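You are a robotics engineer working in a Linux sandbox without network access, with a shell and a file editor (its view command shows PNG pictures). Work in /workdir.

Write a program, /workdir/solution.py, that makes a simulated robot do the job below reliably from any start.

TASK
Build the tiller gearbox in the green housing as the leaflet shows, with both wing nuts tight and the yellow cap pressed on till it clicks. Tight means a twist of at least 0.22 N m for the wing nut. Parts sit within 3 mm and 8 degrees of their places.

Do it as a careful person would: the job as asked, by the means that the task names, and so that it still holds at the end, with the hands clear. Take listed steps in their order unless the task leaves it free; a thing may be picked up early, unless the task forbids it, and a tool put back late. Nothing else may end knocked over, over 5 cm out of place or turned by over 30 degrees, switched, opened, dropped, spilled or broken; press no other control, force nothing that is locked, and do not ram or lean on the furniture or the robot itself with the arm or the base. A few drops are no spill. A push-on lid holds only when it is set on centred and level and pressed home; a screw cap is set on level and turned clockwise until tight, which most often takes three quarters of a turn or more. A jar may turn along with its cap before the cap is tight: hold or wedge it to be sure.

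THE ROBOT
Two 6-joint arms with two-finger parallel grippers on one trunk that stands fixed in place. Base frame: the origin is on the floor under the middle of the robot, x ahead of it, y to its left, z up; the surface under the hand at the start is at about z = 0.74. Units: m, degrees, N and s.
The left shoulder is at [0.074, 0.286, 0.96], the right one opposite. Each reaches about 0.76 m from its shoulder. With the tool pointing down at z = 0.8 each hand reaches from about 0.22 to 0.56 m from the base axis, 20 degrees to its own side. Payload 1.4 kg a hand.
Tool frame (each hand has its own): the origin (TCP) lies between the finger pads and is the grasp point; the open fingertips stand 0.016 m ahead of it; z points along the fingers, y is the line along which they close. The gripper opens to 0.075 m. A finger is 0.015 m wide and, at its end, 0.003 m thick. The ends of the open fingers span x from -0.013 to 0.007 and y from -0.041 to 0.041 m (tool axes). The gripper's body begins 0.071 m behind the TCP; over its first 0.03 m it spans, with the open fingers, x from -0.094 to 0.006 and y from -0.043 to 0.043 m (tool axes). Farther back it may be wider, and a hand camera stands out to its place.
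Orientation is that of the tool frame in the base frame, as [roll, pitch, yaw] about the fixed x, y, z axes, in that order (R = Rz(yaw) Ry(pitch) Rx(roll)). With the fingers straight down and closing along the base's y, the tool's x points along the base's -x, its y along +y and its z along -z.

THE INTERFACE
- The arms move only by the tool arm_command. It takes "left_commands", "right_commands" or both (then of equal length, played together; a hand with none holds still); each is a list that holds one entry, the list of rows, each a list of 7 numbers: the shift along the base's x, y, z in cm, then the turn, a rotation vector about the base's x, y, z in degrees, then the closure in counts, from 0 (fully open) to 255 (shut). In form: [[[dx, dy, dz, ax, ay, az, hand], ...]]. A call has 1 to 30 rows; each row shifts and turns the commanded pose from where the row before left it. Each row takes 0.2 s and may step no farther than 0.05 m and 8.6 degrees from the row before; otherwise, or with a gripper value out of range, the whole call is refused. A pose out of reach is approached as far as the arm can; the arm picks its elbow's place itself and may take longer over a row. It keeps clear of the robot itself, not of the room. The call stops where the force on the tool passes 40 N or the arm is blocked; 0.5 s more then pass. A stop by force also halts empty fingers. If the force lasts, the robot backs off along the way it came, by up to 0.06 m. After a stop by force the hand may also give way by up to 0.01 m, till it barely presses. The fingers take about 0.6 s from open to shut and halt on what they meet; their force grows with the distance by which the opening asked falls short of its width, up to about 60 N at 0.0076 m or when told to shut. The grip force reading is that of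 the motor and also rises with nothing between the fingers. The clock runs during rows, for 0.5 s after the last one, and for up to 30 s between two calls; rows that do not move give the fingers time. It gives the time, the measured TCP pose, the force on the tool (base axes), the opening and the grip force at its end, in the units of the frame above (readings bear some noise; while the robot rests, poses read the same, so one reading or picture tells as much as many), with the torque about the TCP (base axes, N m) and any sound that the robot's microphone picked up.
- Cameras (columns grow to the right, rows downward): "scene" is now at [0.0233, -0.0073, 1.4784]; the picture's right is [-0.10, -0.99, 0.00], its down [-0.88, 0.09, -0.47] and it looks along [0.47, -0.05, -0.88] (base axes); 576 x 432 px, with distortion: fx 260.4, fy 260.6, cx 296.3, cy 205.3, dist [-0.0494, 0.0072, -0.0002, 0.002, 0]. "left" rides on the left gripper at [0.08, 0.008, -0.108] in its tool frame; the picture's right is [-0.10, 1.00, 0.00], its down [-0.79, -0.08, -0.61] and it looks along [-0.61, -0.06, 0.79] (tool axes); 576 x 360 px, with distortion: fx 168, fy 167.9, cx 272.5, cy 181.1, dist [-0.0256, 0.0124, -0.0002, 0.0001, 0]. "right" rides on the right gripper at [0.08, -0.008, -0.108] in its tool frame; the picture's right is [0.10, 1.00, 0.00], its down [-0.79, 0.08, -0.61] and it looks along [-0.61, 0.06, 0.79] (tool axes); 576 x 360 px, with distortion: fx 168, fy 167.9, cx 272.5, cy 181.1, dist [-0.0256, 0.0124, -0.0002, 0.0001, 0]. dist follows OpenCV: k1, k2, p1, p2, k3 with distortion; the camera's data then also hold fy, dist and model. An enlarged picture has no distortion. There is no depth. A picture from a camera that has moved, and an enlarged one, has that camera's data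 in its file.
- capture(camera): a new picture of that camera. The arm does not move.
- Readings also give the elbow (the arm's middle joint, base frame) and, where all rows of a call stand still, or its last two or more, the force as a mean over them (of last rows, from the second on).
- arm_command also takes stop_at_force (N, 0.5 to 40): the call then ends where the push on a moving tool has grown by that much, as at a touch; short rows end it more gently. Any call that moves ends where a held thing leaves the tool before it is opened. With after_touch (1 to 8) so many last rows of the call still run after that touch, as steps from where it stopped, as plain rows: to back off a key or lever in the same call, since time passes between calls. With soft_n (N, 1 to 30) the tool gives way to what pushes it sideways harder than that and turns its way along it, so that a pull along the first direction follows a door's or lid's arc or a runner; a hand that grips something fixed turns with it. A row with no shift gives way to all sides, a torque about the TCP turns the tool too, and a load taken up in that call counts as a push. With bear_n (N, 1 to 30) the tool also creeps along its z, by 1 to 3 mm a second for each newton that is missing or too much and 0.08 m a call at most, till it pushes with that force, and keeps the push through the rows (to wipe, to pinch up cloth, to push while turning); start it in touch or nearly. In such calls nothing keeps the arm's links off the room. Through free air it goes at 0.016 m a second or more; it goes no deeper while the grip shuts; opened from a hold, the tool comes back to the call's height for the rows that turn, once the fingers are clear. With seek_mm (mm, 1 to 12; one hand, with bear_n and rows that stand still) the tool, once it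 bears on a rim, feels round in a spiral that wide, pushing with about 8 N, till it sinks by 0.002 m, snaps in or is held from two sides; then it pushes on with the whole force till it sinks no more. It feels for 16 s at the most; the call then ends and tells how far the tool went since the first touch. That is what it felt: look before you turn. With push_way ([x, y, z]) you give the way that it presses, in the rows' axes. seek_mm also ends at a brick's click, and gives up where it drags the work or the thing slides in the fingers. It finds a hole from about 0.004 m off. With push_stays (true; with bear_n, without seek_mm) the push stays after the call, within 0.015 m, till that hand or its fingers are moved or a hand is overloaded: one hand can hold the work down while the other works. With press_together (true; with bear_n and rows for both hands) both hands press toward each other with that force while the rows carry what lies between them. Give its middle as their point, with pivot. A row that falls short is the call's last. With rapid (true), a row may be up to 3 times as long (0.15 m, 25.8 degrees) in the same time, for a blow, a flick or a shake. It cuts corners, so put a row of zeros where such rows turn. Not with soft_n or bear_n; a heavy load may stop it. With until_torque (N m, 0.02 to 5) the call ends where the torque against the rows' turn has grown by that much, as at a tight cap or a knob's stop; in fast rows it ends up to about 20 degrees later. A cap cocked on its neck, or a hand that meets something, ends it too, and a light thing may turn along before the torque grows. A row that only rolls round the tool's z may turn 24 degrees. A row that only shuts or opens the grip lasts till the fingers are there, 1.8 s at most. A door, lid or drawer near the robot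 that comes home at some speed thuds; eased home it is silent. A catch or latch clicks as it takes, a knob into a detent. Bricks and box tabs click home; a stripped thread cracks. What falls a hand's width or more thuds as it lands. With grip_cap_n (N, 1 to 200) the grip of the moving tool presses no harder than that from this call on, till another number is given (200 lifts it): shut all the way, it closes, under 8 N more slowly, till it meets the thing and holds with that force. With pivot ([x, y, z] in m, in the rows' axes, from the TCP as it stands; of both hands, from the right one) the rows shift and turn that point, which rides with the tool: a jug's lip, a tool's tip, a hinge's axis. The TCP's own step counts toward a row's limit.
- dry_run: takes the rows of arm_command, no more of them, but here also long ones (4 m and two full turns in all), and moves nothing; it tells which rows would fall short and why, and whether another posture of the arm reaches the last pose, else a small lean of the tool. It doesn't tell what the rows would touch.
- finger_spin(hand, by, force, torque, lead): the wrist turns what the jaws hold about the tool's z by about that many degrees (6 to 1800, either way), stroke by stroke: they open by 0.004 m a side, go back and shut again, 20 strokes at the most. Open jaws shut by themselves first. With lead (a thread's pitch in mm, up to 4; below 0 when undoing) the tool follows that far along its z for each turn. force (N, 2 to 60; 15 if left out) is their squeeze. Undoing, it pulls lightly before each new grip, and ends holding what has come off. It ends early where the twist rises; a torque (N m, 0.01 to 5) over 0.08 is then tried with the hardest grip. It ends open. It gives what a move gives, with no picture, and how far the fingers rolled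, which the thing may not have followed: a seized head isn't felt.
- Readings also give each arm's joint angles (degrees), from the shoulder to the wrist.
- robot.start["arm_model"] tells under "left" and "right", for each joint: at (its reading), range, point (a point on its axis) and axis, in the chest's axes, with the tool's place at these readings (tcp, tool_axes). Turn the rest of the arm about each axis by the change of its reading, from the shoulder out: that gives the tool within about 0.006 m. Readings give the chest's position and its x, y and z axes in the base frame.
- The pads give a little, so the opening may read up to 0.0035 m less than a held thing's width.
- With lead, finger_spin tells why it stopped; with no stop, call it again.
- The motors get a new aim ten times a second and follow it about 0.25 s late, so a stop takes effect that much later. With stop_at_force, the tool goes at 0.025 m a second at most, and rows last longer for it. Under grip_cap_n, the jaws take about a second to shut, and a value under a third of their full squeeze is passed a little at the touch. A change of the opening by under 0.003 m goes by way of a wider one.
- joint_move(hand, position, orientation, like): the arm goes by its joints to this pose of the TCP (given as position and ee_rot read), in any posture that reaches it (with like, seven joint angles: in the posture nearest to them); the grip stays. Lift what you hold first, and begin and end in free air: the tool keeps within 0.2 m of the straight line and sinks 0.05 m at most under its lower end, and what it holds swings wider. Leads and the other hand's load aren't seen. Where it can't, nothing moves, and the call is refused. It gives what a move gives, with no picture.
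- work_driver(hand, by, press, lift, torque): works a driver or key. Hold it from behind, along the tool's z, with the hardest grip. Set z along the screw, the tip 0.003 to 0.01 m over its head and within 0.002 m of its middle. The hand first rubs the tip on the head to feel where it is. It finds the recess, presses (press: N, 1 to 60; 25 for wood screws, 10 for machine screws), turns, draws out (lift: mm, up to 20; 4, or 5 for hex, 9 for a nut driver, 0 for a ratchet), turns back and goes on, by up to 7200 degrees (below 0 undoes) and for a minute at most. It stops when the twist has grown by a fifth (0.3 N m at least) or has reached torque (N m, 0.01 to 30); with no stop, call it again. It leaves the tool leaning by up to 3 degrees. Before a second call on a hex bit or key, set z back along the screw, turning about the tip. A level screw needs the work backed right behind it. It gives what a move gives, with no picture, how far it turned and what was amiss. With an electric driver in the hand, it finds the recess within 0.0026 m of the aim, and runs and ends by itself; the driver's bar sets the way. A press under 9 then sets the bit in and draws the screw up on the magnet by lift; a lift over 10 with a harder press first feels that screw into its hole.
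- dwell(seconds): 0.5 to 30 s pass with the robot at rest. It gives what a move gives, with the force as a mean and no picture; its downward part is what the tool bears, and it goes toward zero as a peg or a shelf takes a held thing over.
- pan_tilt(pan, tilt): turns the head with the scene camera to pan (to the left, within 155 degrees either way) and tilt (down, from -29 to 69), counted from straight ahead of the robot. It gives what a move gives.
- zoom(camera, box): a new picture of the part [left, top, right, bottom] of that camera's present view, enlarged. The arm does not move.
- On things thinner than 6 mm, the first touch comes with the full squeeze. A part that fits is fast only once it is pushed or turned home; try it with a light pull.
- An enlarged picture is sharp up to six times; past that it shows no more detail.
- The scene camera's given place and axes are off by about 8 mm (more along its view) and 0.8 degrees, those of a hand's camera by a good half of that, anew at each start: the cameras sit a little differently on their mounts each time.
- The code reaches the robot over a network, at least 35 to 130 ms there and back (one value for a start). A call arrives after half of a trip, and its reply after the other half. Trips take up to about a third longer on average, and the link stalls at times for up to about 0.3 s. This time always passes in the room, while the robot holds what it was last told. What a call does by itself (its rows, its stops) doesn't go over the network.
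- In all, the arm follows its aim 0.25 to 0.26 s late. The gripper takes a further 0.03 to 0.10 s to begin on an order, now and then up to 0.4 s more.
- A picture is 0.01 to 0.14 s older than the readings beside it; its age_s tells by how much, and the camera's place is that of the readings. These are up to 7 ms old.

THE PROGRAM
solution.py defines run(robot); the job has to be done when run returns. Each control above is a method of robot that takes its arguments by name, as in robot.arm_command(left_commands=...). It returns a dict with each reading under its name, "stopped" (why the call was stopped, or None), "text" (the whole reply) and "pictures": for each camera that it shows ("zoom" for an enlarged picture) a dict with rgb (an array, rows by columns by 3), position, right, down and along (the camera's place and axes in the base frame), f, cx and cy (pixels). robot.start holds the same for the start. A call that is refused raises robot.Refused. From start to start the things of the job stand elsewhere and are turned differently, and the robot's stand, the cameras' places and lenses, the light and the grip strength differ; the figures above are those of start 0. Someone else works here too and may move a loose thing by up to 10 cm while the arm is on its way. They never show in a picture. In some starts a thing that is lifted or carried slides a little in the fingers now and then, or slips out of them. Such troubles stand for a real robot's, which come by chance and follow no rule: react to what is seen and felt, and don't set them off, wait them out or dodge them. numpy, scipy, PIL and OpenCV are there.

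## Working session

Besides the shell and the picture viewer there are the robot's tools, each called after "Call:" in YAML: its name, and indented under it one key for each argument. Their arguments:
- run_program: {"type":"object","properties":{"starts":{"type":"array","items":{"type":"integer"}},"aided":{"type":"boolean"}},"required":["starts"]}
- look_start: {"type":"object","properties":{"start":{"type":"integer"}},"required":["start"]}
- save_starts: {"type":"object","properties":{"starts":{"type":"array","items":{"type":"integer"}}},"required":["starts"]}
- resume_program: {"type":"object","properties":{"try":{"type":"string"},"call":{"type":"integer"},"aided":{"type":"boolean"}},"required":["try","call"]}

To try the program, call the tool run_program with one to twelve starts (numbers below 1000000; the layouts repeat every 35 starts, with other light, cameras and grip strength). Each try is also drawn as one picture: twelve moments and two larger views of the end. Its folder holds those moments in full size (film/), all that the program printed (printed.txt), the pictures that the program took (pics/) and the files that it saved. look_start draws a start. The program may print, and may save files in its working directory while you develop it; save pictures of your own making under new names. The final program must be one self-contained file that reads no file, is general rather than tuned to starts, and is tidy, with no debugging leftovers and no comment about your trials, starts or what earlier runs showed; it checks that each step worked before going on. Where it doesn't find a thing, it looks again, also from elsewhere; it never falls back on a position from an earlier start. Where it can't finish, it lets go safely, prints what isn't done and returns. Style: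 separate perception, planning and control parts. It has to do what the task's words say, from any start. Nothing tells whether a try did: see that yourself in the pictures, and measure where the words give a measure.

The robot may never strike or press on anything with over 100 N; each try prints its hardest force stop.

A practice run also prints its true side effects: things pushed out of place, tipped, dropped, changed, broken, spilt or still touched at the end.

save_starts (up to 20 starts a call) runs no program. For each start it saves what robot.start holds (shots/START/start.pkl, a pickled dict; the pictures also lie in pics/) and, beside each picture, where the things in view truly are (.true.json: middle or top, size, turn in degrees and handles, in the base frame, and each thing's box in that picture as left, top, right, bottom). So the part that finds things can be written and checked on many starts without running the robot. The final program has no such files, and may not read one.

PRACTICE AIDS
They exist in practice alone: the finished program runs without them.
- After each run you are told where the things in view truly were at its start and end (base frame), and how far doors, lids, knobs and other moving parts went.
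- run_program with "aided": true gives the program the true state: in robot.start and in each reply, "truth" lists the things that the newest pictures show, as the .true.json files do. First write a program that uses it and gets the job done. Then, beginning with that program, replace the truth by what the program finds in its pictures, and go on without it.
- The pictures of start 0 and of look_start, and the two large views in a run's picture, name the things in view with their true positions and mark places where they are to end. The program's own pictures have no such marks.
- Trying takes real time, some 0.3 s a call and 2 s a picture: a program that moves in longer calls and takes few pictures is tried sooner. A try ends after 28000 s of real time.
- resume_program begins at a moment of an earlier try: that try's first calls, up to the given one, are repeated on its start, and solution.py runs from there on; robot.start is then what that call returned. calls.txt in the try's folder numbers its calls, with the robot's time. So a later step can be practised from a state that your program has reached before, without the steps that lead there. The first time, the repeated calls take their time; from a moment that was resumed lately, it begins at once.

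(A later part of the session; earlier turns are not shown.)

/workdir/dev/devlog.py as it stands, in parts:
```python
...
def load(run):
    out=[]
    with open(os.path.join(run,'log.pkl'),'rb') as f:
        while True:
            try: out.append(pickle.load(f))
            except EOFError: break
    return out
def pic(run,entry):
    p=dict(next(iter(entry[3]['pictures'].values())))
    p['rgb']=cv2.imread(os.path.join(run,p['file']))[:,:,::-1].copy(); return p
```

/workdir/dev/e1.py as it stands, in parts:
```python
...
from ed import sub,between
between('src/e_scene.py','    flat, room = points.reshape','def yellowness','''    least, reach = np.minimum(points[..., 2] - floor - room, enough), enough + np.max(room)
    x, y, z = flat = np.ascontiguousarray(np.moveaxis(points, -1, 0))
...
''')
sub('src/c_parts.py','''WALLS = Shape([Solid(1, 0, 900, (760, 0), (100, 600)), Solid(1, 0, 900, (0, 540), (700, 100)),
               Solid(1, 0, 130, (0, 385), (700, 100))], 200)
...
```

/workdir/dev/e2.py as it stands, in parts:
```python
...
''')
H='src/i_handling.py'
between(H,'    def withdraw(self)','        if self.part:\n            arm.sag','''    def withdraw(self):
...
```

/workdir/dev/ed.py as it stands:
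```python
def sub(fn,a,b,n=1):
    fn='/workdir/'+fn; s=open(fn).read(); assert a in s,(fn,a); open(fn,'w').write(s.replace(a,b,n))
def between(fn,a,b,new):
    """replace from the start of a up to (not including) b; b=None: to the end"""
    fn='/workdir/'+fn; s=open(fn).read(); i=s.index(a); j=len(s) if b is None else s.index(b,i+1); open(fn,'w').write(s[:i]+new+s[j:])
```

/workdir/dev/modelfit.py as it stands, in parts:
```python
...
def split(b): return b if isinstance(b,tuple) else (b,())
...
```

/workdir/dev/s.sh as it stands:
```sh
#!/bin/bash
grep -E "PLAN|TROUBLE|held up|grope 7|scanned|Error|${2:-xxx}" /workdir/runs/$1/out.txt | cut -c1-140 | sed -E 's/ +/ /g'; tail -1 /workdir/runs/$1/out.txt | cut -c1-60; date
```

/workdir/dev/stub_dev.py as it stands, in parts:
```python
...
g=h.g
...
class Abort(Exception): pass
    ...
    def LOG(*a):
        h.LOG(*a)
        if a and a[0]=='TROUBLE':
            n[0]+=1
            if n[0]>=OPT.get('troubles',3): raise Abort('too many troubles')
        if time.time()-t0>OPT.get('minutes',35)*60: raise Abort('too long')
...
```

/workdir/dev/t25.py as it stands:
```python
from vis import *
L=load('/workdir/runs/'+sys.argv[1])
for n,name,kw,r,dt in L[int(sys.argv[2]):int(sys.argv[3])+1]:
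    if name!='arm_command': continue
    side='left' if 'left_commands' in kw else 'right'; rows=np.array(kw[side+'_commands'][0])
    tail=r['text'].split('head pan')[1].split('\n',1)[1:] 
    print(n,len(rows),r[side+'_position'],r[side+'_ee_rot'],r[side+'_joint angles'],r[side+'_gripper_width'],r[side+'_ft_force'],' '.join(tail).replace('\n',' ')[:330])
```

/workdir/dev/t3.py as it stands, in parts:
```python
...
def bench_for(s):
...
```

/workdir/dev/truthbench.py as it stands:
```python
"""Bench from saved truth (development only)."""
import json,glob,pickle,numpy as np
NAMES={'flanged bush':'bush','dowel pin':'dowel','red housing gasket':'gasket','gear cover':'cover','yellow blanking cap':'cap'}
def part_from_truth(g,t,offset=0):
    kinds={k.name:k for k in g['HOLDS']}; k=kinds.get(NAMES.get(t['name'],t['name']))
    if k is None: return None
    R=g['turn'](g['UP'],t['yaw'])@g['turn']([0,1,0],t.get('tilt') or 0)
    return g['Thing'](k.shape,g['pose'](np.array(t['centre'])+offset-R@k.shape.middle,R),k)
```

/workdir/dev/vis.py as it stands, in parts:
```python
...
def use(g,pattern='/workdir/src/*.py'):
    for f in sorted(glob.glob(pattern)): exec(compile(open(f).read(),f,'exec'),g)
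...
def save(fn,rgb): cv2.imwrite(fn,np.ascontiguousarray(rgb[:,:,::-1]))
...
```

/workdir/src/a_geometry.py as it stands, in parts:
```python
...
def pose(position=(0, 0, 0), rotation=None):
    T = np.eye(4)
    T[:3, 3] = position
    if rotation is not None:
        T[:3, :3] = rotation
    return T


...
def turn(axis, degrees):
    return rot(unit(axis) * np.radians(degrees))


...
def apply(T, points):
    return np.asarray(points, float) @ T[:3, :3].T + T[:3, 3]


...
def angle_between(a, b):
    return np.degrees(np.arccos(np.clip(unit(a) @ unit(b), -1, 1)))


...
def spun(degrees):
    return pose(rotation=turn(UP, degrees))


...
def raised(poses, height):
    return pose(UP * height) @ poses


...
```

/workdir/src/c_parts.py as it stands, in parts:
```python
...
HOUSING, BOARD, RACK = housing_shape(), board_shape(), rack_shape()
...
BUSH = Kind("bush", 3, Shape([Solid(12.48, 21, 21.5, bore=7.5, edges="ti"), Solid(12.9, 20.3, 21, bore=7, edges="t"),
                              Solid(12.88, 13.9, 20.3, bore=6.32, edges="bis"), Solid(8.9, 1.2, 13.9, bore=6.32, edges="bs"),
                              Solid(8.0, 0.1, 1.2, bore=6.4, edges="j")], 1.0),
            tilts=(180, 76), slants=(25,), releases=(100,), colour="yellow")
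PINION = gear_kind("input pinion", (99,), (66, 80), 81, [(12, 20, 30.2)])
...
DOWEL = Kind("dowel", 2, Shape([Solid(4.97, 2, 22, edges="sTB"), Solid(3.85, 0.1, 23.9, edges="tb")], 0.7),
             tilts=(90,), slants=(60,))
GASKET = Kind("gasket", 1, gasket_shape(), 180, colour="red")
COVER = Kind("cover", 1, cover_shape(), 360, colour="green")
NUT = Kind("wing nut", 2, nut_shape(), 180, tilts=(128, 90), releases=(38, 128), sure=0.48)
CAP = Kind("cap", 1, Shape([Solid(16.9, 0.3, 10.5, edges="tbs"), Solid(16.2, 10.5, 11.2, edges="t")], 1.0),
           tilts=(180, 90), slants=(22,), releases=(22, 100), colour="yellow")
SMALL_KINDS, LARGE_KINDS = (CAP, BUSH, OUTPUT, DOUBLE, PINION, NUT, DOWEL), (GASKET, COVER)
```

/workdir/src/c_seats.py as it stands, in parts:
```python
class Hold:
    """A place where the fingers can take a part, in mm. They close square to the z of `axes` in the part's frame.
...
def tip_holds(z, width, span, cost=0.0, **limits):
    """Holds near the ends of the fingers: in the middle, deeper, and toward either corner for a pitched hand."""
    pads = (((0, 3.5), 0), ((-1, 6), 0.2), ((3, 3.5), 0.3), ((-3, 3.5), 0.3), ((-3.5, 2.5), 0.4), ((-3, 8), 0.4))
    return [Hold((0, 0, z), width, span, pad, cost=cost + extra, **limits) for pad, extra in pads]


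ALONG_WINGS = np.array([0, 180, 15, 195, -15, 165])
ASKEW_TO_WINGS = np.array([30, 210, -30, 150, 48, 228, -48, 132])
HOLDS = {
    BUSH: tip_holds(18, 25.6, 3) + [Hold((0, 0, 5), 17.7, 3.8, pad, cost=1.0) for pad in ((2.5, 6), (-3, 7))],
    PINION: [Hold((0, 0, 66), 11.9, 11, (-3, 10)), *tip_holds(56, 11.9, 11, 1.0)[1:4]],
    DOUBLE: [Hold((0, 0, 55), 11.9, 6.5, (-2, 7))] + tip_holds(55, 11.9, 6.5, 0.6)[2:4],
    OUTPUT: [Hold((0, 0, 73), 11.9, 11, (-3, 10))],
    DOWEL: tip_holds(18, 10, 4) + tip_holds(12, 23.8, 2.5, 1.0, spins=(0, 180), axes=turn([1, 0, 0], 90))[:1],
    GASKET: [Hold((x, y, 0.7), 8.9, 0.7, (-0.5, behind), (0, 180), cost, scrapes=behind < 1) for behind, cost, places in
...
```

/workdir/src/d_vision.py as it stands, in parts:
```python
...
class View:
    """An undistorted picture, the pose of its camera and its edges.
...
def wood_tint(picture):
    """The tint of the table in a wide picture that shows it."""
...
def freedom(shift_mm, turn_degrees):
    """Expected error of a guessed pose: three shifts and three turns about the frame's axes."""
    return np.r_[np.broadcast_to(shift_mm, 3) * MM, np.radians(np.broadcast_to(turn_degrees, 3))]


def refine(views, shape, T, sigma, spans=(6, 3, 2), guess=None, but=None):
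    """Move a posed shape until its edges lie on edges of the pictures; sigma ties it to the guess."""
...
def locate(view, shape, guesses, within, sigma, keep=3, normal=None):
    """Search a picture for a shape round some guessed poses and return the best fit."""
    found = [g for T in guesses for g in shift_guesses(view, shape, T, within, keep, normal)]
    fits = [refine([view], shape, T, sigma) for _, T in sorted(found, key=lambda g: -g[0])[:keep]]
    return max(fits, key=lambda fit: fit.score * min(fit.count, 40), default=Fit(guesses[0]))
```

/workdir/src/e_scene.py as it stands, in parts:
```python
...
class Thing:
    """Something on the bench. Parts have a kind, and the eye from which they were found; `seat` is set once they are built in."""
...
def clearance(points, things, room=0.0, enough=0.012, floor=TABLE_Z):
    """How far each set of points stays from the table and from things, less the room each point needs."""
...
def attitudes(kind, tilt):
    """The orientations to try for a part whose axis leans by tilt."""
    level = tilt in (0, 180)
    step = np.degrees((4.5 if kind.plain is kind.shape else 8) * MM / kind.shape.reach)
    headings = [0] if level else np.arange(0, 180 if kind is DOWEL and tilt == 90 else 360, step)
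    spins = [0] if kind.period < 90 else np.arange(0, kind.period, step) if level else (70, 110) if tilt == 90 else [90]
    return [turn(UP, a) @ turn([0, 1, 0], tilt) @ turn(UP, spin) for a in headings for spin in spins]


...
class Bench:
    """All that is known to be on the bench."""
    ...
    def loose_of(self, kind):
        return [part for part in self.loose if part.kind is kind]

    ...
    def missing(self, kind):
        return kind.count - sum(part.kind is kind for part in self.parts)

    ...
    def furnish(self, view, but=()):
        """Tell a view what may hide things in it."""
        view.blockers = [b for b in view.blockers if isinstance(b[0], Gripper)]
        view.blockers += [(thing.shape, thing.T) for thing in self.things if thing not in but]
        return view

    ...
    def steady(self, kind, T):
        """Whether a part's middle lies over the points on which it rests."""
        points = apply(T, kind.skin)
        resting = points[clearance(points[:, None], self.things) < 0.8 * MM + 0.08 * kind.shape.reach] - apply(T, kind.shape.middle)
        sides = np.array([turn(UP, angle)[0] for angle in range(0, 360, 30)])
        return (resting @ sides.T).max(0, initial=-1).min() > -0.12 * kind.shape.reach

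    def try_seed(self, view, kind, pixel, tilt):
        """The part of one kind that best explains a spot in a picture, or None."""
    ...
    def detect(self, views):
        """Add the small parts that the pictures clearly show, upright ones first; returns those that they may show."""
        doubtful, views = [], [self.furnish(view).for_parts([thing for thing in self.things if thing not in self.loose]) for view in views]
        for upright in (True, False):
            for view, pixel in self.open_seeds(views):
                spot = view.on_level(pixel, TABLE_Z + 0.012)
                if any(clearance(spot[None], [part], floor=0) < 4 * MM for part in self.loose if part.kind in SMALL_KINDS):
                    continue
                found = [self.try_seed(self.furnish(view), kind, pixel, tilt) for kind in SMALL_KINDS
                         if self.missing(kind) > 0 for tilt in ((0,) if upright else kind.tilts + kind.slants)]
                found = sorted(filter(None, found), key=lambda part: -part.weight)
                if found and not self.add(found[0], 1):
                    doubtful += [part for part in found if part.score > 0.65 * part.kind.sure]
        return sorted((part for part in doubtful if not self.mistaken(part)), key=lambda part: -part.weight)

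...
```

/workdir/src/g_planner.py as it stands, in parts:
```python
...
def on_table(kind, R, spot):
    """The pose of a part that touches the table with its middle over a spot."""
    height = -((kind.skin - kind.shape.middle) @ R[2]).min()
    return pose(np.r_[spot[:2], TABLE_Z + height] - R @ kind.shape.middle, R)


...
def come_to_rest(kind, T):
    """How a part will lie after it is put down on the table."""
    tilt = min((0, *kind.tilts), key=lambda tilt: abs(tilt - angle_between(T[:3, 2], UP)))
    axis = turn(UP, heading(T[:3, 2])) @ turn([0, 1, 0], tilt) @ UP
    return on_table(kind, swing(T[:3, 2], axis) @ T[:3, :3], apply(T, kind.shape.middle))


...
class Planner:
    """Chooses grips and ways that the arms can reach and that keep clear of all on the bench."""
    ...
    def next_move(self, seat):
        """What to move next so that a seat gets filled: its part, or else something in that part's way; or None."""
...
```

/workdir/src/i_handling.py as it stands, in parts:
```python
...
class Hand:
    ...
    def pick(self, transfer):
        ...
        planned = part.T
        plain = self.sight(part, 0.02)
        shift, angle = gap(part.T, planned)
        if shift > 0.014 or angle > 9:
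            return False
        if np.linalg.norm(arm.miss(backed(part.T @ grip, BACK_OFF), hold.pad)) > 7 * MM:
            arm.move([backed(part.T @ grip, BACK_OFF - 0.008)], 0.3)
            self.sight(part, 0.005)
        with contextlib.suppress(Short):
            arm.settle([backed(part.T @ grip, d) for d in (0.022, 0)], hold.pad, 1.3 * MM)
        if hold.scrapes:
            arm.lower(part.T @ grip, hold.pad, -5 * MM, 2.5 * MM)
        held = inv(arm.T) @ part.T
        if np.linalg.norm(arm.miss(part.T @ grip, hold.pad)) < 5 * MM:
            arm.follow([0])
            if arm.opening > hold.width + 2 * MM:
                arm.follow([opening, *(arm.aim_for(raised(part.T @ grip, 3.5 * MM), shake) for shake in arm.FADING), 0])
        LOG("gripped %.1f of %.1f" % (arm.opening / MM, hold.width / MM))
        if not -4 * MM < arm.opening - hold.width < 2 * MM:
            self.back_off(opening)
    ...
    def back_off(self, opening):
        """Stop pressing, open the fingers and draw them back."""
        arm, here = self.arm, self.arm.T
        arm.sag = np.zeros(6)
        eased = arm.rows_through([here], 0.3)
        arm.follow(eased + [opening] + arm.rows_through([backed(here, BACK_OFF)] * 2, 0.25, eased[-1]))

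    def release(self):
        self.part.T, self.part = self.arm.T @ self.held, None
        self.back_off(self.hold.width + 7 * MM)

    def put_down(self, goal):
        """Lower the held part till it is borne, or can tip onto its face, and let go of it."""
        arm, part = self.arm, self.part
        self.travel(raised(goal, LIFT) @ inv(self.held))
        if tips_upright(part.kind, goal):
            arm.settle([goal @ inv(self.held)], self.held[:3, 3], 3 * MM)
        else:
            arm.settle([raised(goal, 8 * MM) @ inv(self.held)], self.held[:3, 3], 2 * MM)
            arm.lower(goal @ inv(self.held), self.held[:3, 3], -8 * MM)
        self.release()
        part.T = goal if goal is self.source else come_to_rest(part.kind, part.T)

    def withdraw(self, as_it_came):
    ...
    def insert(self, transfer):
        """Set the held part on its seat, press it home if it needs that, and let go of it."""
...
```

View /workdir/view/a.png

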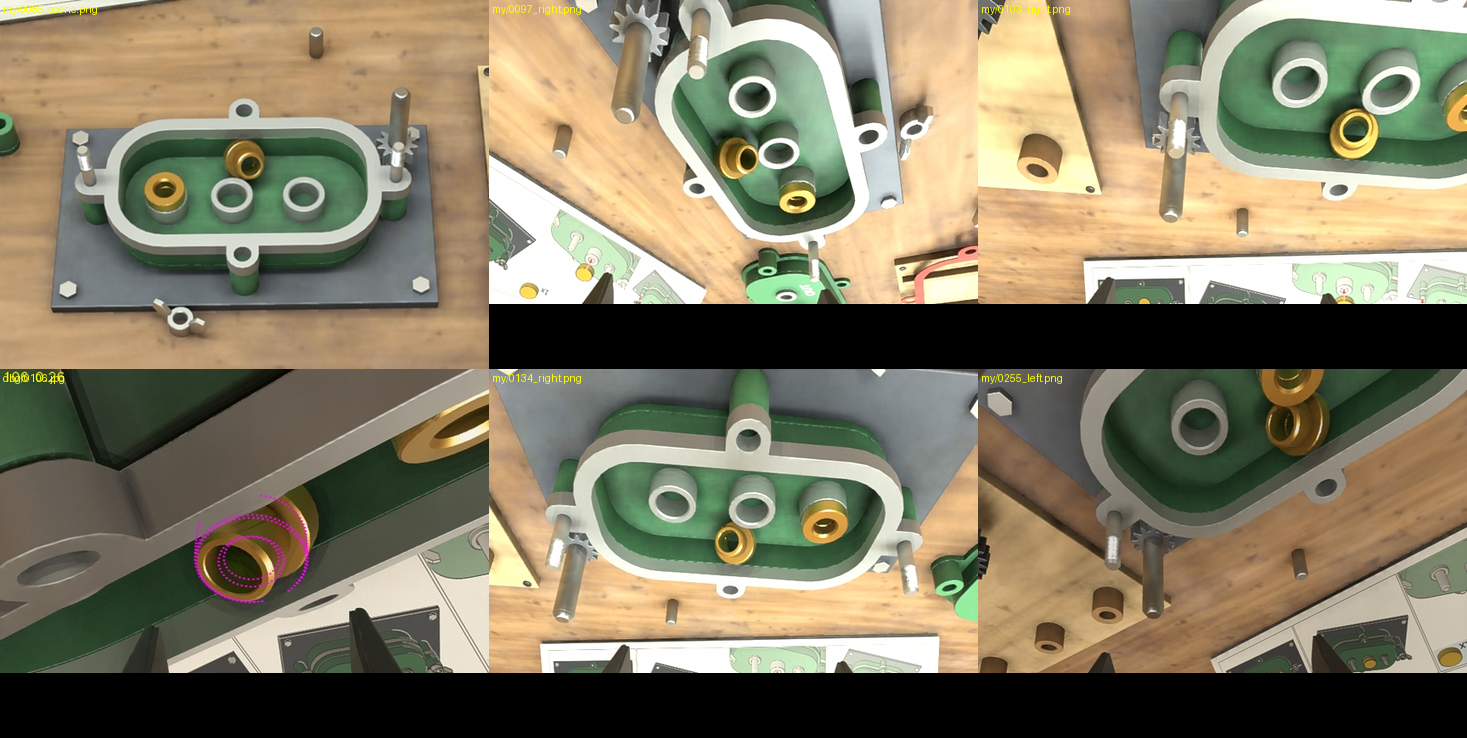

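```bash
cd /workdir; cat dev/grab.py dev/replay.py; cat dev/t22.py | head -30
```

```text
"""grab.py RUN [last]: replay a dev run and save the inputs of each Bench.detect / follow_part call to /tmp/grab_RUN.pkl ; bench_from(entry) rebuilds them."""
import sys,pickle; sys.path.insert(0,'/workdir/dev')
import numpy as np
def names(g):
    d={id(o):n for n,o in g.items() if isinstance(o,g['Shape'])}
    d.update({id(o.shape):n for n,o in g.items() if isinstance(o,g['Kind'])}); return d
def rebuild(g,e):
    b=g['Bench'](e['housing'])
    for n,T,seat,score,eye in e['things'][1:]:
        o=g[n]
        if isinstance(o,g['Kind']):
            t=g['Thing'](o.shape,T,o,score,eye); t.seat=None if seat is None else next(s for s in g['SEATS'] if s.name==seat); b.parts.append(t)
        else: b.fixed.append(g['Thing'](o,T))
    views=[]
    for p,P,grip in e['views']:
        v=g['View'](p,P); v.blockers=[(g['Gripper'](o),T) for o,T in grip]; views.append(v)
    return b,views
if __name__=='__main__':
    import replay
    out=[]
    def hook(g,robot):
        N=names(g); det=g['Bench'].detect; init=g['Gripper'].__init__
        def ginit(s,o,*a): init(s,o,*a); s.op=o
        g['Gripper'].__init__=ginit
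        def detect(b,views):
            out.append(dict(n=robot.n,housing=b.housing.T,things=[(N[id(t.shape)],t.T,t.seat and t.seat.name,t.score,t.eye) for t in b.things],
                views=[(v.picture,v.pose,[(s.op,T) for s,T in v.blockers if isinstance(s,g['Gripper'])]) for v in views]))
            return det(b,views)
        g['Bench'].detect=detect
    try: replay.play(sys.argv[1],hook,int(sys.argv[2]) if len(sys.argv)>2 else 10**9)
    finally: pickle.dump(out,open(f'/tmp/grab_{sys.argv[1]}.pkl','wb')); print([e['n'] for e in out])
"""Replay of a recorded run through its own source: replay.play(RUN, hook) ; hook(g) may patch the module."""
import sys,os,glob,types,numpy as np,cv2
sys.path.insert(0,'/workdir/dev')
import devlog
class Done(BaseException): pass
class Robot:
    class Refused(Exception): pass
    def __init__(s,run,last=10**9):
        s.run=run; s.log=devlog.load(run); s.n=0; s.last=last; s.start=s.reply(0)
    def reply(s,n):
        r=dict(s.log[n][3]); r['pictures']={c:{**p,'rgb':cv2.imread(os.path.join(s.run,p['file']))[:,:,::-1].copy()} for c,p in r['pictures'].items()}; return r
    def __getattr__(s,name):
        def call(**kw):
            s.n+=1
            if s.n>=len(s.log) or s.n>s.last: raise Done()
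            assert s.log[s.n][1]==name,(s.n,name,s.log[s.n][1]); return s.reply(s.n)
        return call
def play(name,hook=None,last=10**9,src=None,log=False):
    run=sorted(glob.glob(f'/workdir/runs/{name}*'))[0]
    gen=types.ModuleType('gen'); sys.modules['gen']=gen; g=gen.__dict__
    text=open(run+'/src.txt').read() if src is None else ''.join(open(f).read() for f in sorted(glob.glob(src+'/*.py')))
    exec(compile(text,'gen','exec'),g)
    robot=Robot(run,last); g['LOG']=(lambda *a: print(robot.n,*a,flush=True)) if log else (lambda *a: None)
    if hook: hook(g,robot)
    try: g['run'](robot)
    except Done: pass
    return g,robot
from vis import *
import grab,pickle,time
use(globals()); LOG=print
cases=pickle.load(open('/workdir/keep/gearcases.pkl','rb'))
old=find_part
def outline(view,scale):
    small=view.reduced(round(scale/0.6,1))
    if 'outline' not in small._maps:
        grey=cv2.morphologyEx(small.paint('steel'),cv2.MORPH_CLOSE,np.ones((3,3)))
        small._maps['outline']=View(dict(small.picture,rgb=cv2.GaussianBlur(grey*60+80,(0,0),1)[...,None].repeat(3,2)),small.pose)
    o=small._maps['outline']; o.blockers=view.blockers; return o
def make(mode,keep=24,top=4,polish=True,px=0.5):
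  def find(view,kind,guesses,within,sigma,but=None,keep_=3,normal=UP,**k):
    scale=view.scale_at(guesses[0][:3,3])*MM; fits=[]
    for small in [view.reduced(round(scale/px,1))]*('e' in mode)+[outline(view,scale)]*('o' in mode):
        found=sorted((g for T in guesses for g in shift_guesses(small,kind.plain,T,within,1,normal)),key=lambda g:-g[0])[:keep]
        fits+=sorted((refine([small],kind.plain,T,sigma,(4,2)) for _,T in found),key=lambda f:-f.score)[:top]
    fit=max((fit_part([view],kind,f.T,sigma,None,(6,3,2)) for f in fits),key=lambda f:f.score)
    for _ in range(3 if polish else 0):
        if not 0.17<fit.score<0.55: break
        mid=apply(fit.T,kind.shape.middle)
        starts=[turned_about(fit.T,mid,turn(axis,a)) for axis in fit.T[:3,:2].T for a in (-6,6)]+[fit.T@pose(UP*z) for z in (-0.005,0.005)]
        new=max((fit_part([view],kind,T,sigma,None,(6,3,2)) for T in starts),key=lambda f:f.score)
        if new.score<fit.score+0.02: break
        fit=new
    return fit
  return find
VAR={'old':old,'e':make('e',polish=False),'o':make('o',polish=False),'ep':make('e'),'op':make('o'),'eop':make('eo',16,3),'o8':make('o',8,3),'src':old}
for name in sys.argv[1:]:
    find_part=VAR[name]; out=[]; t0=time.time(); n=0
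```

```bash
cd /workdir; python3 - <<'E'
import sys; sys.path.insert(0,'dev')
from ed import *
sub('src/c_parts.py','tilts=(180, 76), slants=(25,), releases=(100,)','tilts=(180, 76), slants=(25, 50, 103, 130, 155), releases=(100,)')
sub('src/c_parts.py','tilts=(90,), slants=(60,))','tilts=(90,), slants=(60, 30))')
sub('src/c_parts.py','tilts=(128, 90), releases=(38, 128)','tilts=(128, 90), slants=(25, 108, 148), releases=(38, 128)')
sub('src/c_parts.py','tilts=(180, 90), slants=(22,), releases','tilts=(180, 90), slants=(22, 50, 130, 158), releases')
sub('src/e_scene.py','''    spins = [0] if kind.period < 90 else np.arange(0, kind.period, step) if level else (70, 110) if tilt == 90 else [90]
''','''    spins = np.arange(0, kind.period, step if level else 30) if level or tilt < 45 else (70, 110) if tilt == 90 else [90]
    spins = [0] if kind.period < 90 else spins
''')
sub('src/e_scene.py','''                found = [self.try_seed(self.furnish(view), kind, pixel, tilt) for kind in SMALL_KINDS
                         if self.missing(kind) > 0 for tilt in ((0,) if upright else kind.tilts + kind.slants)]
''','''                room = clearance(spot[None], self.things, enough=0.1, floor=0)
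                found = [self.try_seed(self.furnish(view), kind, pixel, tilt) for kind in SMALL_KINDS if self.missing(kind) > 0
                         for tilt in ((0,) if upright else kind.tilts + kind.slants if room < 2 * kind.shape.reach else kind.tilts)]
''')
sub('src/i_handling.py','''    def release(self):
        self.part.T, self.part = self.arm.T @ self.held, None
''','''    def release(self, T):
        """Let go of the held part, which is to come to rest at the pose T."""
        self.part.T, self.part = T, None
''')
sub('src/i_handling.py','''        self.release()
        part.T = goal if goal is self.source else come_to_rest(part.kind, part.T)
''','''        self.release(goal if goal is self.source else come_to_rest(part.kind, arm.T @ self.held))
''')
sub('src/i_handling.py','''        self.release()
        self.check''','''        self.release(self.arm.T @ self.held)
        self.check''')
E
cat > dev/t28.py <<'E'
"""bush in the housing (run 057)"""
import sys,time; sys.path.insert(0,'/workdir/dev')
import vis,devlog; vis.use(globals()); LOG=lambda *a:None
np.set_printoptions(precision=3,suppress=True)
run='/workdir/runs/057_start104'; L=devlog.load(run)
H=pose((0.52,0.03,TABLE_Z),turn(UP,-90)); ims=[]
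def first(c):
    p=dict(L[0][3]['pictures'][c]); p['rgb']=cv2.imread(run+'/'+p['file'])[:,:,::-1].copy(); return p
for n in (85,97,103,134,255,106):
    p=devlog.pic(run,L[n]); p['wood']=wood_tint(first(L[n][2]['camera'])); v=View(p)
    fit=locate(v,HOUSING,[raised(H@spun(a),z) for a in (-5,-2.5,0,2.5,5) for z in (-.02,-.01,0,.01,.02)],0.04,freedom(20,8),keep=8)
    fit=refine([v],HOUSING,fit.T,freedom(20,8),(10,6,4,3,2)); v.pose=H@inv(fit.T)@v.pose
    b=Bench(H); b.missing=lambda k:int(k is BUSH and len(b.loose)==0)
    for s in SEATS[:1+(n>230)]:
        t=Thing(BUSH.shape,H@s.T,BUSH); t.seat=s; b.parts.append(t)
    t0=time.time(); d=b.detect([v])
    print(n,'%.2f'%fit.score,'%.1fs'%(time.time()-t0),[('%.2f'%q.score,q.middle,round(q.tilt),b.steady(BUSH,q.T)) for q in b.loose],'doubt',[('%.2f'%q.score,q.middle,round(q.tilt),b.steady(BUSH,q.T)) for q in d[:3]])
    if n==85: np.save('/tmp/bushT.npy',(b.loose+d)[0].T)
E
python3 dev/t28.py; python3 dev/t25.py 057_start104 183 184 | cut -c1-500
```

```text
85 0.77 1.2s [('0.65', array([0.546, 0.029, 0.768]), 125, np.True_)] doubt []
97 0.74 1.2s [('0.62', array([0.546, 0.031, 0.768]), 124, np.True_)] doubt [('0.45', array([0.581, 0.198, 0.751]), 2, np.True_)]
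103 0.76 1.4s [('0.66', array([0.546, 0.03 , 0.768]), 128, np.True_)] doubt [('0.43', array([ 0.604, -0.165,  0.751]), 1, np.True_), ('0.43', array([ 0.604, -0.165,  0.751]), 1, np.True_), ('0.36', array([0.541, 0.027, 0.763]), 1, np.True_)]
134 0.75 2.0s [('0.54', array([0.547, 0.029, 0.768]), 127, np.True_)] doubt [('0.41', array([0.546, 0.026, 0.77 ]), 124, np.True_), ('0.36', array([0.55 , 0.03 , 0.767]), 47, np.True_)]
255 0.74 2.1s [('0.68', array([0.545, 0.028, 0.768]), 128, np.True_)] doubt [('0.51', array([ 0.603, -0.359,  0.751]), 179, np.True_), ('0.51', array([ 0.603, -0.359,  0.751]), 179, np.True_), ('0.48', array([ 0.603, -0.253,  0.751]), 0, np.True_)]
106 0.20 1.1s [] doubt []
183 7 [0.3206, -0.0576, 0.7609] [-175.7, 44.0, -179.2] [55.1, 28.3, 0.0, 133.8, -7.7, 127.3, 47.3] 0.0257 [0.9, 0.8, -1.0] 
184 7 [0.3198, -0.0582, 0.7619] [-175.5, 44.1, -179.4] [55.3, 28.1, 0.0, 133.8, -7.1, 127.7, 47.7] 0.0323 [0.5, -0.6, -0.3] 
```

```bash
cd /workdir; python3 - <<'E'
import sys; sys.path.insert(0,'dev')
import devlog,re
L=devlog.load('runs/057_start104')
for n in (182,183,184): print(n,len(L[n][2]['right_commands'][0]),[s for s in L[n][3]['text'].split('\n') if 'reach' in s], L[n][3]['right_joint angles'])
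print(L[183][2]['right_commands'][0])
E
cat dev/t3.py; cat src/f_kinematics.py | sed -n 1,40p
```

```text
182 6 [] [53.9, 29.6, 0.0, 133.3, -9.5, 127.1, 46.1]
183 7 ["right hand out of reach, approached as far as the arm can: row 4 (row 4: the arm would meet the robot's body; short by 0.007 m and 0.0 degrees)"] [55.1, 28.3, 0.0, 133.8, -7.7, 127.3, 47.3]
184 7 ["right hand out of reach, approached as far as the arm can: row 3 (row 3: the arm would meet the robot's body; short by 0.009 m and 0.0 degrees)"] [55.3, 28.1, 0.0, 133.8, -7.1, 127.7, 47.7]
[[0.13008, 0.39117, 0.56127, 0.4956, -0.79572, -0.23419, 255], [0.0, 0.0, 0.0, 0.0, 0.0, 0.0, 171], [-0.5968, 0.02189, 0.62938, -0.00749, -0.04743, 0.0148, 171], [-0.59793, 0.02177, 0.63077, -0.00758, -0.0473, 0.01469, 171], [-0.59793, 0.02177, 0.63077, -0.00758, -0.0473, 0.01469, 171], [-0.59793, 0.02176, 0.63077, -0.00758, -0.0473, 0.01469, 171], [0.0, 0.0, 0.0, 0.0, 0.0, 0.0, 171]]
import harness as h, time, pickle, json
from harness import g
globals().update({k:v for k,v in g.items() if not k.startswith('__')})
import truthbench
import sys,vis,os
class FakeRobot: pass
def bench_for(s):
    r=FakeRobot(); r.start=pickle.load(open(f'/workdir/shots/{s}/start.pkl','rb'))
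    arms=[Arm(r,x) for x in ('left','right')]
    truth=[]
    for c in ('scene','left','right'):
        for t in json.load(open(f'/workdir/shots/{s}/pics/000_{c}.true.json'))['things']:
            if not any(t['name']==u['name'] and t.get('centre')==u.get('centre') for u in truth): truth.append(t)
    xy=np.array([t for t in truth if 'gasket' in t['name']][0]['centre'][:2])+[0.12,-0.3]
    H=pose(np.r_[xy,TABLE_Z],turn(UP,-90)); b=Bench(H)
    b.fixed+=[Thing(BOARD,H@pose((0.2855,-0.015,0))),Thing(RACK,H@pose((-0.3005,-0.119,0))),Thing(ROBOT,pose((0,0,TABLE_Z))),Thing(LEAFLET,H@pose((0,0.22,0))@pose(rotation=turn([1,0,0],62))@pose((0,0.148,0)))]
    b.parts=[p for p in (truthbench.part_from_truth(g,t) for t in truth) if p]
    return b,arms
def test(s,seats=SEATS):
    b,arms=bench_for(s); pl=Planner(b,arms); o=[]; t0=time.time()
    for seat in SEATS:
        for _ in range(4):
            mine=[p for p in b.loose if p.kind is seat.kind]
            if not mine: break
            if seat not in seats: p=max(mine,key=lambda p:p.middle[0]); p.T,p.seat=b.housing.T@seat.T,seat; break
            t1=time.time()
            t=pl.next_move(seat)
            if not t: o.append(f'NONE-{seat.name}'); break
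            part=t.part; lean=lambda T:np.degrees(np.arccos(-(T@t.grip)[2,2]))
            o.append(f'{part.kind.name[:3]}:{t.arm.side[0]}{t.cost:.1f}/{lean(part.T):.0f}/{lean(t.goal):.0f}'+(f's{t.stroke}h{t.hold.width*1e3:.0f}' if t.stroke else '')+('' if t.hold else 'DRAG')+('' if t.seat else f'->{t.goal[:2,3].round(2)}t{angle_between(t.goal[:3,2],UP):.0f}({time.time()-t1:.0f}s)'))
            if t.seat: part.T,part.seat=b.housing.T@seat.T,seat; break
            part.T=come_to_rest(part.kind,t.goal)
    print(s,b.housing.T[:2,3],f'{time.time()-t0:.0f}s',*o,flush=True)
if __name__=='__main__':
  for s in map(int,sys.argv[1:]): test(s)


# ======================================================================================
# Planning: the arm's joints
# ======================================================================================

def turns(axis, radians):
    """Rotation matrices about one axis for an array of angles."""
    K = np.cross(np.eye(3), axis)
    a = np.asarray(radians)[..., None, None]
    return np.eye(3) + np.sin(a) * K + (1 - np.cos(a)) * K @ K


def signed_angle(axis, a, b):
    """The angle in radians about an axis that brings a nearest to b."""
    return np.arctan2(np.cross(a, b) @ axis, (a * b).sum(-1) - (a @ axis) * (b @ axis))


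def undone(R, v):
    return np.einsum("...ji,...j->...i", R, v)


class Kinematics:
    """One arm: a turning base, three parallel hinges, and two wrist joints whose axes cross."""

    JOINTS = [0, 1, 3, 4, 5, 6]
    # With the elbow folded farther than this, the hand may meet the arm's own foot.
    FOLDED = 162

    def __init__(self, model, chest):
        self.at = np.radians(model["at"])[self.JOINTS]
        self.range = np.radians(model["range"])[self.JOINTS]
        self.points = np.array(model["point"])[self.JOINTS] + chest
        self.axes = np.array([unit(model["axis"][k]) for k in self.JOINTS])
        u, _, vt = np.linalg.svd(np.array(model["tool_axes"]).T)
        self.tool = pose(np.array(model["tcp"]) + chest, u @ vt)
        self.base = self.points[0]
        self.wrist = self.points[5] + self.axes[5] * ((self.points[4] - self.points[5]) @ self.axes[5])

    def forward(self, q):
```

```bash
cd /workdir; cat > dev/t29.py <<'E'
"""parts fallen into the housing: is there a chain to the seat?"""
from t3 import *
g['LOG']=lambda *a:None
def chain(s,kind,k,local):
    b,arms=bench_for(s); pl=Planner(b,arms); seat=SEATS[k]
    for st in SEATS[:k]:
        ps=b.loose_of(st.kind)
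        if ps: ps[0].T,ps[0].seat=b.housing.T@st.T,st
    part=b.loose_of(kind)[0]; part.T=b.housing.T@local; o=[f'{s} {kind.name} t{part.tilt:.0f} {apply(local,kind.shape.middle)*1e3}']; t0=time.time()
    for _ in range(5):
        t=pl.next_move(seat)
        if not t: o.append('NONE'); break
        lean=lambda T:np.degrees(np.arccos(-(T@t.grip)[2,2]))
        o.append(f'{t.part.kind.name[:3]}:{t.arm.side[0]}{t.cost:.0f}/{lean(t.part.T):.0f}/{lean(t.goal):.0f}'+(f'w{t.hold.width*1e3:.0f}' if t.hold else 'DRAG')+('' if t.seat else f'->t{angle_between(t.goal[:3,2],UP):.0f}'))
        if t.seat: break
        t.part.T=come_to_rest(t.part.kind,t.goal) if t.hold else t.goal
    print(*o,f'{time.time()-t0:.0f}s',flush=True)
def lie(kind,x,y,tilt,h,z=13): 
    T=on_table(kind,turn(UP,h)@turn([0,1,0],tilt),np.array([x,y])*MM); T[2,3]+=z*MM-TABLE_Z; return T
if __name__=='__main__':
  L=inv(pose((0.52,0.03,TABLE_Z),turn(UP,-90)))@np.load('/tmp/bushT.npy')
  s=int(sys.argv[1])
  chain(s,BUSH,1,L)
  for a in ((15,25,180,0),(15,-25,0,0),(-29,25,0,0),(15,25,76,0),(15,-23,76,90),(15,23,76,90),(-29,-26,76,180),(62,15,180,0)): chain(s,BUSH,1,lie(BUSH,*a))
E
cp /tmp/bushT.npy keep/; (python3 dev/t29.py 3 > /tmp/a.txt &) ; python3 dev/t29.py 34; sleep 3; cat /tmp/a.txt
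```

```text
34 bush t125 [ 0.969 26.211 28.414] bus:r24/29/45w18->t100 bus:l2/20/20w26 18s
34 bush t180 [15.  25.  23.7] bus:l13/45/35w18->t100 bus:l2/20/20w26 33s
34 bush t0 [ 15.  -25.   23.7] bus:l2/20/20w26 0s
34 bush t0 [-29.   25.   23.7] bus:l3/20/20w26 0s
34 bush t76 [15.    25.    24.641] NONE 7s
34 bush t76 [ 15.    -23.     24.641] bus:l16/24/24w26->t76 bus:l2/20/20w26 15s
34 bush t76 [15.    23.    24.641] bus:l12/34/34w26->t76 bus:l2/20/20w26 15s
34 bush t76 [-29.    -26.     24.641] win:l5/20/20w37->t0 NONE 24s
34 bush t180 [62.  15.  23.7] inp:r2/25/25w12->t0 NONE 20s
3 bush t125 [ 0.969 26.211 28.414] bus:l23/23/45w18->t100 bus:l1/0/0w26 24s
3 bush t180 [15.  25.  23.7] bus:l13/45/35w18->t100 bus:l1/0/0w26 45s
3 bush t0 [ 15.  -25.   23.7] bus:l1/0/0w26 0s
3 bush t0 [-29.   25.   23.7] bus:l2/20/20w26 0s
3 bush t76 [15.    25.    24.641] NONE 12s
3 bush t76 [ 15.    -23.     24.641] bus:l16/24/24w26->t76 bus:l1/0/0w26 25s
3 bush t76 [15.    23.    24.641] bus:r12/34/34w26->t76 bus:l1/0/0w26 24s
```

```bash
cd /workdir; pkill -f t29.py; python3 - <<'E'
import sys; sys.path.insert(0,'dev')
from ed import *
sub('src/c_seats.py','''for pad in ((2.5, 6), (-3, 7))],
''','''for pad in ((2.5, 6), (-3, 7))] + [end_hold(21.4, 4.0)],
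''')
sub('src/c_seats.py','''tip_holds(12, 23.8, 2.5, 1.0, spins=(0, 180), axes=turn([1, 0, 0], 90))[:1],''','''[end_hold(23.8, 1.0)],''')
sub('src/c_seats.py','''ALONG_WINGS = ''','''def end_hold(length, cost):
    """A hold on the two ends of a round part that lies on its side."""
    return Hold((0, 0, length / 2), length, 2.5, (0, 3.5), (0, 180), cost, axes=turn([1, 0, 0], 90))


ALONG_WINGS = ''')
sub('src/i_handling.py','''        self.back_off(self.hold.width + 7 * MM)

    def put_down''','''        with contextlib.suppress(Short):
            self.back_off(self.hold.width + 7 * MM)

    def put_down''')
E
cat > /tmp/t.py <<'E'
import sys; sys.path.insert(0,'/workdir/dev')
from t29 import *
for a in ((15,25,76,0),(-29,-26,76,180)): chain(int(sys.argv[1]),BUSH,1,lie(BUSH,*a))
E
(python3 /tmp/t.py 3 > /tmp/a.txt &) ; python3 /tmp/t.py 34; sleep 3; cat /tmp/a.txt
```

```text
34 bush t76 [15.    25.    24.641] bus:l22/33/33w21->t76 bus:l2/20/20w26 12s
34 bush t76 [-29.    -26.     24.641] bus:r27/20/20w21->t76 bus:l2/20/20w26 15s
3 bush t76 [15.    25.    24.641] bus:r22/33/33w21->t76 bus:l1/0/0w26 18s
```

Call:
run_program:
  starts: [139,61]

```text
start 139: the program ran to its end; ended at 1072 s after 570 calls; force stops 0; side effects: none; picture: runs/058_start139/film.png
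truly, at the start (base frame, m): flanged bush middle [0.317, -0.336, 0.751], turned -32.0 degrees; flanged bush middle [0.542, -0.22, 0.76], turned 6.0 degrees; flanged bush middle [0.369, 0.066, 0.751], turned 154.0 degrees; input pinion middle [0.552, -0.069, 0.788], turned 107.0 degrees; double gear middle [0.754, -0.338, 0.772], turned 152.0 degrees; output gear middle [0.464, -0.16, 0.793], turned -60.0 degrees; dowel pin middle [0.342, 0.014, 0.752], turned -131.0 degrees; dowel pin middle [0.659, -0.018, 0.752], turned -45.0 degrees; red housing gasket middle [0.4, 0.33, 0.758], turned -90.0 degrees; gear cover middle [0.58, 0.29, 0.761], turned -88.0 degrees; wing nut middle [0.439, 0.07, 0.749], turned 61.0 degrees; wing nut middle [0.385, 0.18, 0.749], turned 38.0 degrees; yellow blanking cap middle [0.438, -0.299, 0.754], turned 147.0 degrees
truly, at the end (base frame, m): flanged bush middle [0.52, 0.038, 0.765], turned -40.0 degrees; flanged bush middle [0.52, 0.08, 0.765], turned 154.0 degrees; input pinion middle [0.52, 0.08, 0.797], turned 90.0 degrees; double gear middle [0.52, 0.038, 0.789], turned -150.0 degrees; output gear middle [0.52, -0.009, 0.801], turned -142.0 degrees; dowel pin middle [0.575, 0.03, 0.786], turned -36.0 degrees; dowel pin middle [0.465, 0.03, 0.786], turned -99.0 degrees; red housing gasket middle [0.52, 0.03, 0.785], turned 90.0 degrees; gear cover middle [0.52, 0.03, 0.807], turned -90.0 degrees; wing nut middle [0.52, -0.066, 0.818], turned 135.0 degrees; wing nut middle [0.52, 0.126, 0.818], turned 27.0 degrees; yellow blanking cap middle [0.52, 0.038, 0.825], turned -168.0 degrees
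At the output bush: the bush is not where it was seen.
At the double gear: the double gear is stuck.
The gearbox is built.

start 61: the program ran to its end; ended at 880 s after 519 calls; force stops 0; side effects: none; picture: runs/058_start61/film.png
truly, at the start (base frame, m): flanged bush middle [0.306, -0.272, 0.76], turned -71.0 degrees; flanged bush middle [0.558, -0.243, 0.751], turned 123.0 degrees; flanged bush middle [0.408, -0.313, 0.76], turned -63.0 degrees; input pinion middle [0.464, -0.053, 0.78], turned -124.0 degrees; double gear middle [0.443, -0.156, 0.769], turned -68.0 degrees; output gear middle [0.644, -0.295, 0.784], turned 36.0 degrees; dowel pin middle [0.421, -0.231, 0.761], turned -84.0 degrees; dowel pin middle [0.259, -0.058, 0.752], turned -74.0 degrees; red housing gasket middle [0.25, 0.28, 0.758], turned -90.0 degrees; gear cover middle [0.436, 0.396, 0.761], turned -60.0 degrees; wing nut middle [0.306, -0.166, 0.749], turned 16.0 degrees; wing nut middle [0.204, -0.012, 0.749], turned 69.0 degrees; yellow blanking cap middle [0.324, -0.343, 0.754], turned 46.0 degrees; gearbox leaflet middle [0.677, 0.007, 0.873], turned -91.0 degrees
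truly, at the end (base frame, m): flanged bush middle [0.37, 0.03, 0.765], turned -114.0 degrees; flanged bush middle [0.37, -0.057, 0.765], turned -45.0 degrees; input pinion middle [0.37, 0.031, 0.797], turned 105.0 degrees; double gear middle [0.37, -0.011, 0.789], turned 12.0 degrees; output gear middle [0.37, -0.057, 0.801], turned -11.0 degrees; dowel pin middle [0.315, -0.02, 0.786], turned 0.0 degrees; dowel pin middle [0.425, -0.02, 0.786], turned 84.0 degrees; red housing gasket middle [0.371, -0.02, 0.785], turned 90.0 degrees; gear cover middle [0.37, -0.019, 0.807], turned -90.0 degrees; wing nut middle [0.37, 0.076, 0.818], turned 46.0 degrees; wing nut middle [0.204, -0.012, 0.749], turned 69.0 degrees; yellow blanking cap middle [0.324, -0.343, 0.754], turned 46.0 degrees
At the input bush: the arm was stopped: stopped in row 2 (right hand): the held thing left the tool; the commanded pose is now the measured one.
At the right wing nut: the arm fell short of a pose.
At the right wing nut: the arm fell short of a pose.
At the right wing nut: the arm fell short of a pose.
At the right wing nut: the arm fell short of a pose.
At the right wing nut: the arm fell short of a pose.
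At the right wing nut: the arm fell short of a pose.
At the right wing nut: the arm fell short of a pose.
At the right wing nut: the arm fell short of a pose.
)
         ~~^^
  File "solution.py", line 20, in <lambda>
    h.guarded(lambda: g['run'](robot))
                      ~~~~~~~~^^^^^^^
  File "/workdir/src/j_job.py", line 123, in run
    while left and job.fill(left[0]):
                   ~~~~~~~~^^^^^^^^^
  File "/workdir/src/j_job.py", line 111, in fill
    LOG("TROUBLE", seat.name, trouble)
    ~~~^^^^^^^^^^^^^^^^^^^^^^^^^^^^^^^
  File "solution.py", line 16, in LOG
    if n[0]>=OPT.get('troubles',3): raise Abort('too many troubles')
                                    ^^^^^^^^^^^^^^^^^^^^^^^^^^^^^^^^
<run_path>.Abort: too many troubles
```

```bash
cd /workdir; cat /tmp/a.txt; dev/s.sh 058_start139;  dev/s.sh 058_start61
```

```text
3 bush t76 [15.    25.    24.641] bus:r22/33/33w21->t76 bus:l1/0/0w26 18s
3 bush t76 [-29.    -26.     24.641] bus:l19/17/17w21->t76 bus:l1/0/0w26 16s
 30 33s PLAN input bush left cost 1.2 bush [0.375 0.057 0.751] lean 10 
 65 79s PLAN middle bush right cost 2.9 bush [ 0.548 -0.23 0.76 ] lean 25 
 73 92s PLAN middle bush right cost 3.2 bush [ 0.548 -0.23 0.76 ] lean 30 
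 94 156s PLAN output bush right cost 13.4 bush [ 0.323 -0.347 0.751] lean 45 [ 0.421 -0.439 0.756]
 109 188s PLAN output bush right cost 5.4 bush [ 0.427 -0.43 0.752] lean 26 
 112 194s TROUBLE output bush the bush is not where it was seen
 130 231s PLAN output bush right cost 8.2 bush [ 0.414 -0.449 0.752] lean 27 
 155 275s PLAN input pinion right cost 4.5 input pinion [ 0.558 -0.078 0.788] lean 35 
 176 299s PLAN double gear right cost 13.2 double gear [ 0.761 -0.348 0.773] lean 60 
 184 307s TROUBLE double gear the double gear is stuck
 202 328s PLAN double gear right cost 12.6 double gear [ 0.74 -0.347 0.773] lean 50 
 228 365s PLAN output gear right cost 2.7 output gear [ 0.47 -0.169 0.794] lean 25 
 251 396s PLAN far dowel left cost 3.5 dowel [0.348 0.005 0.752] lean 30 
 286 445s PLAN near dowel right cost 15.2 dowel [ 0.665 -0.028 0.752] lean 45 
 314 488s PLAN gasket left cost 1.6 gasket [0.406 0.321 0.758] lean 10 
 346 547s grope 7.5 [-1. 0.5 -6.8] [0.5 0.6 1.8]
 348 549s PLAN cover left cost 2.3 cover [0.585 0.28 0.762] lean 25 
 380 640s PLAN left wing nut left cost 7.4 wing nut [0.391 0.17 0.75 ] lean 10 
 444 775s PLAN right wing nut right cost 10.7 wing nut [0.445 0.061 0.75 ] lean 31 
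 546 924s PLAN cap right cost 4.8 cap [ 0.444 -0.309 0.755] lean 31 
 569  963s check 0.66 253 [ 0.4  0.2  0.8 -0.3  0.3  0. ]
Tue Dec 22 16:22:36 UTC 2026
 30 57s PLAN input bush right cost 0.7 bush [ 0.403 -0.317 0.76 ] lean 1 
 43 80s TROUBLE input bush the arm was stopped: stopped in row 2 (right hand): the held thing left the tool; the commanded pose is now th
 62 150s PLAN input bush right cost 2.0 bush [ 0.3 -0.276 0.76 ] lean 5 
 80 180s PLAN middle bush right cost 0.7 bush [ 0.553 -0.245 0.751] lean 0 
 106 215s PLAN output bush right cost 0.7 bush [ 0.403 -0.312 0.76 ] lean 1 
 126 241s PLAN input pinion right cost 0.7 input pinion [ 0.457 -0.055 0.781] lean 0 
 150 270s PLAN double gear right cost 1.5 double gear [ 0.437 -0.158 0.769] lean 20 
 175 300s PLAN output gear right cost 2.7 output gear [ 0.639 -0.297 0.785] lean 25 
 202 330s PLAN far dowel left cost 0.7 dowel [ 0.252 -0.061 0.752] lean 2 
 242 384s PLAN near dowel right cost 0.7 dowel [ 0.415 -0.235 0.761] lean 1 
 265 413s PLAN gasket left cost 1.1 gasket [0.241 0.276 0.758] lean 1 
 296 463s PLAN cover left cost 0.7 cover [0.425 0.392 0.763] lean 5 
 326 515s PLAN left wing nut right cost 3.6 wing nut [ 0.299 -0.169 0.75 ] lean 9 
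 392 630s PLAN right wing nut right cost 9.9 wing nut [ 0.196 -0.016 0.75 ] lean 30 [ 0.345 -0.473 0.74 ]
 393 634s TROUBLE right wing nut the arm fell short of a pose
 410 658s PLAN right wing nut right cost 15.1 wing nut [ 0.196 -0.016 0.75 ] lean 30 [ 0.345 -0.473 0.74 ]
 411 665s TROUBLE right wing nut the arm fell short of a pose
 428 692s PLAN right wing nut right cost 20.6 wing nut [ 0.196 -0.016 0.75 ] lean 30 [ 0.345 -0.473 0.74 ]
 429 700s TROUBLE right wing nut the arm fell short of a pose
 446 727s PLAN right wing nut right cost 26.4 wing nut [ 0.196 -0.016 0.75 ] lean 30 [ 0.345 -0.473 0.74 ]
 447 735s TROUBLE right wing nut the arm fell short of a pose
 464 763s PLAN right wing nut right cost 24.0 wing nut [ 0.196 -0.016 0.75 ] lean 30 [ 0.345 -0.473 0.74 ]
 465 769s TROUBLE right wing nut the arm fell short of a pose
 482 794s PLAN right wing nut right cost 23.7 wing nut [ 0.196 -0.016 0.75 ] lean 30 [ 0.345 -0.473 0.74 ]
 483 800s TROUBLE right wing nut the arm fell short of a pose
 500 825s PLAN right wing nut right cost 24.5 wing nut [ 0.196 -0.016 0.75 ] lean 30 [ 0.345 -0.473 0.74 ]
 501 833s TROUBLE right wing nut the arm fell short of a pose
 518 860s PLAN right wing nut right cost 22.3 wing nut [ 0.196 -0.016 0.75 ] lean 30 [ 0.345 -0.473 0.74 ]
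 519 867s TROUBLE right wing nut the arm fell short of a pose
 LOG("TROUBLE", seat.name, trouble)

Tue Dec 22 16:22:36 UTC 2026
```

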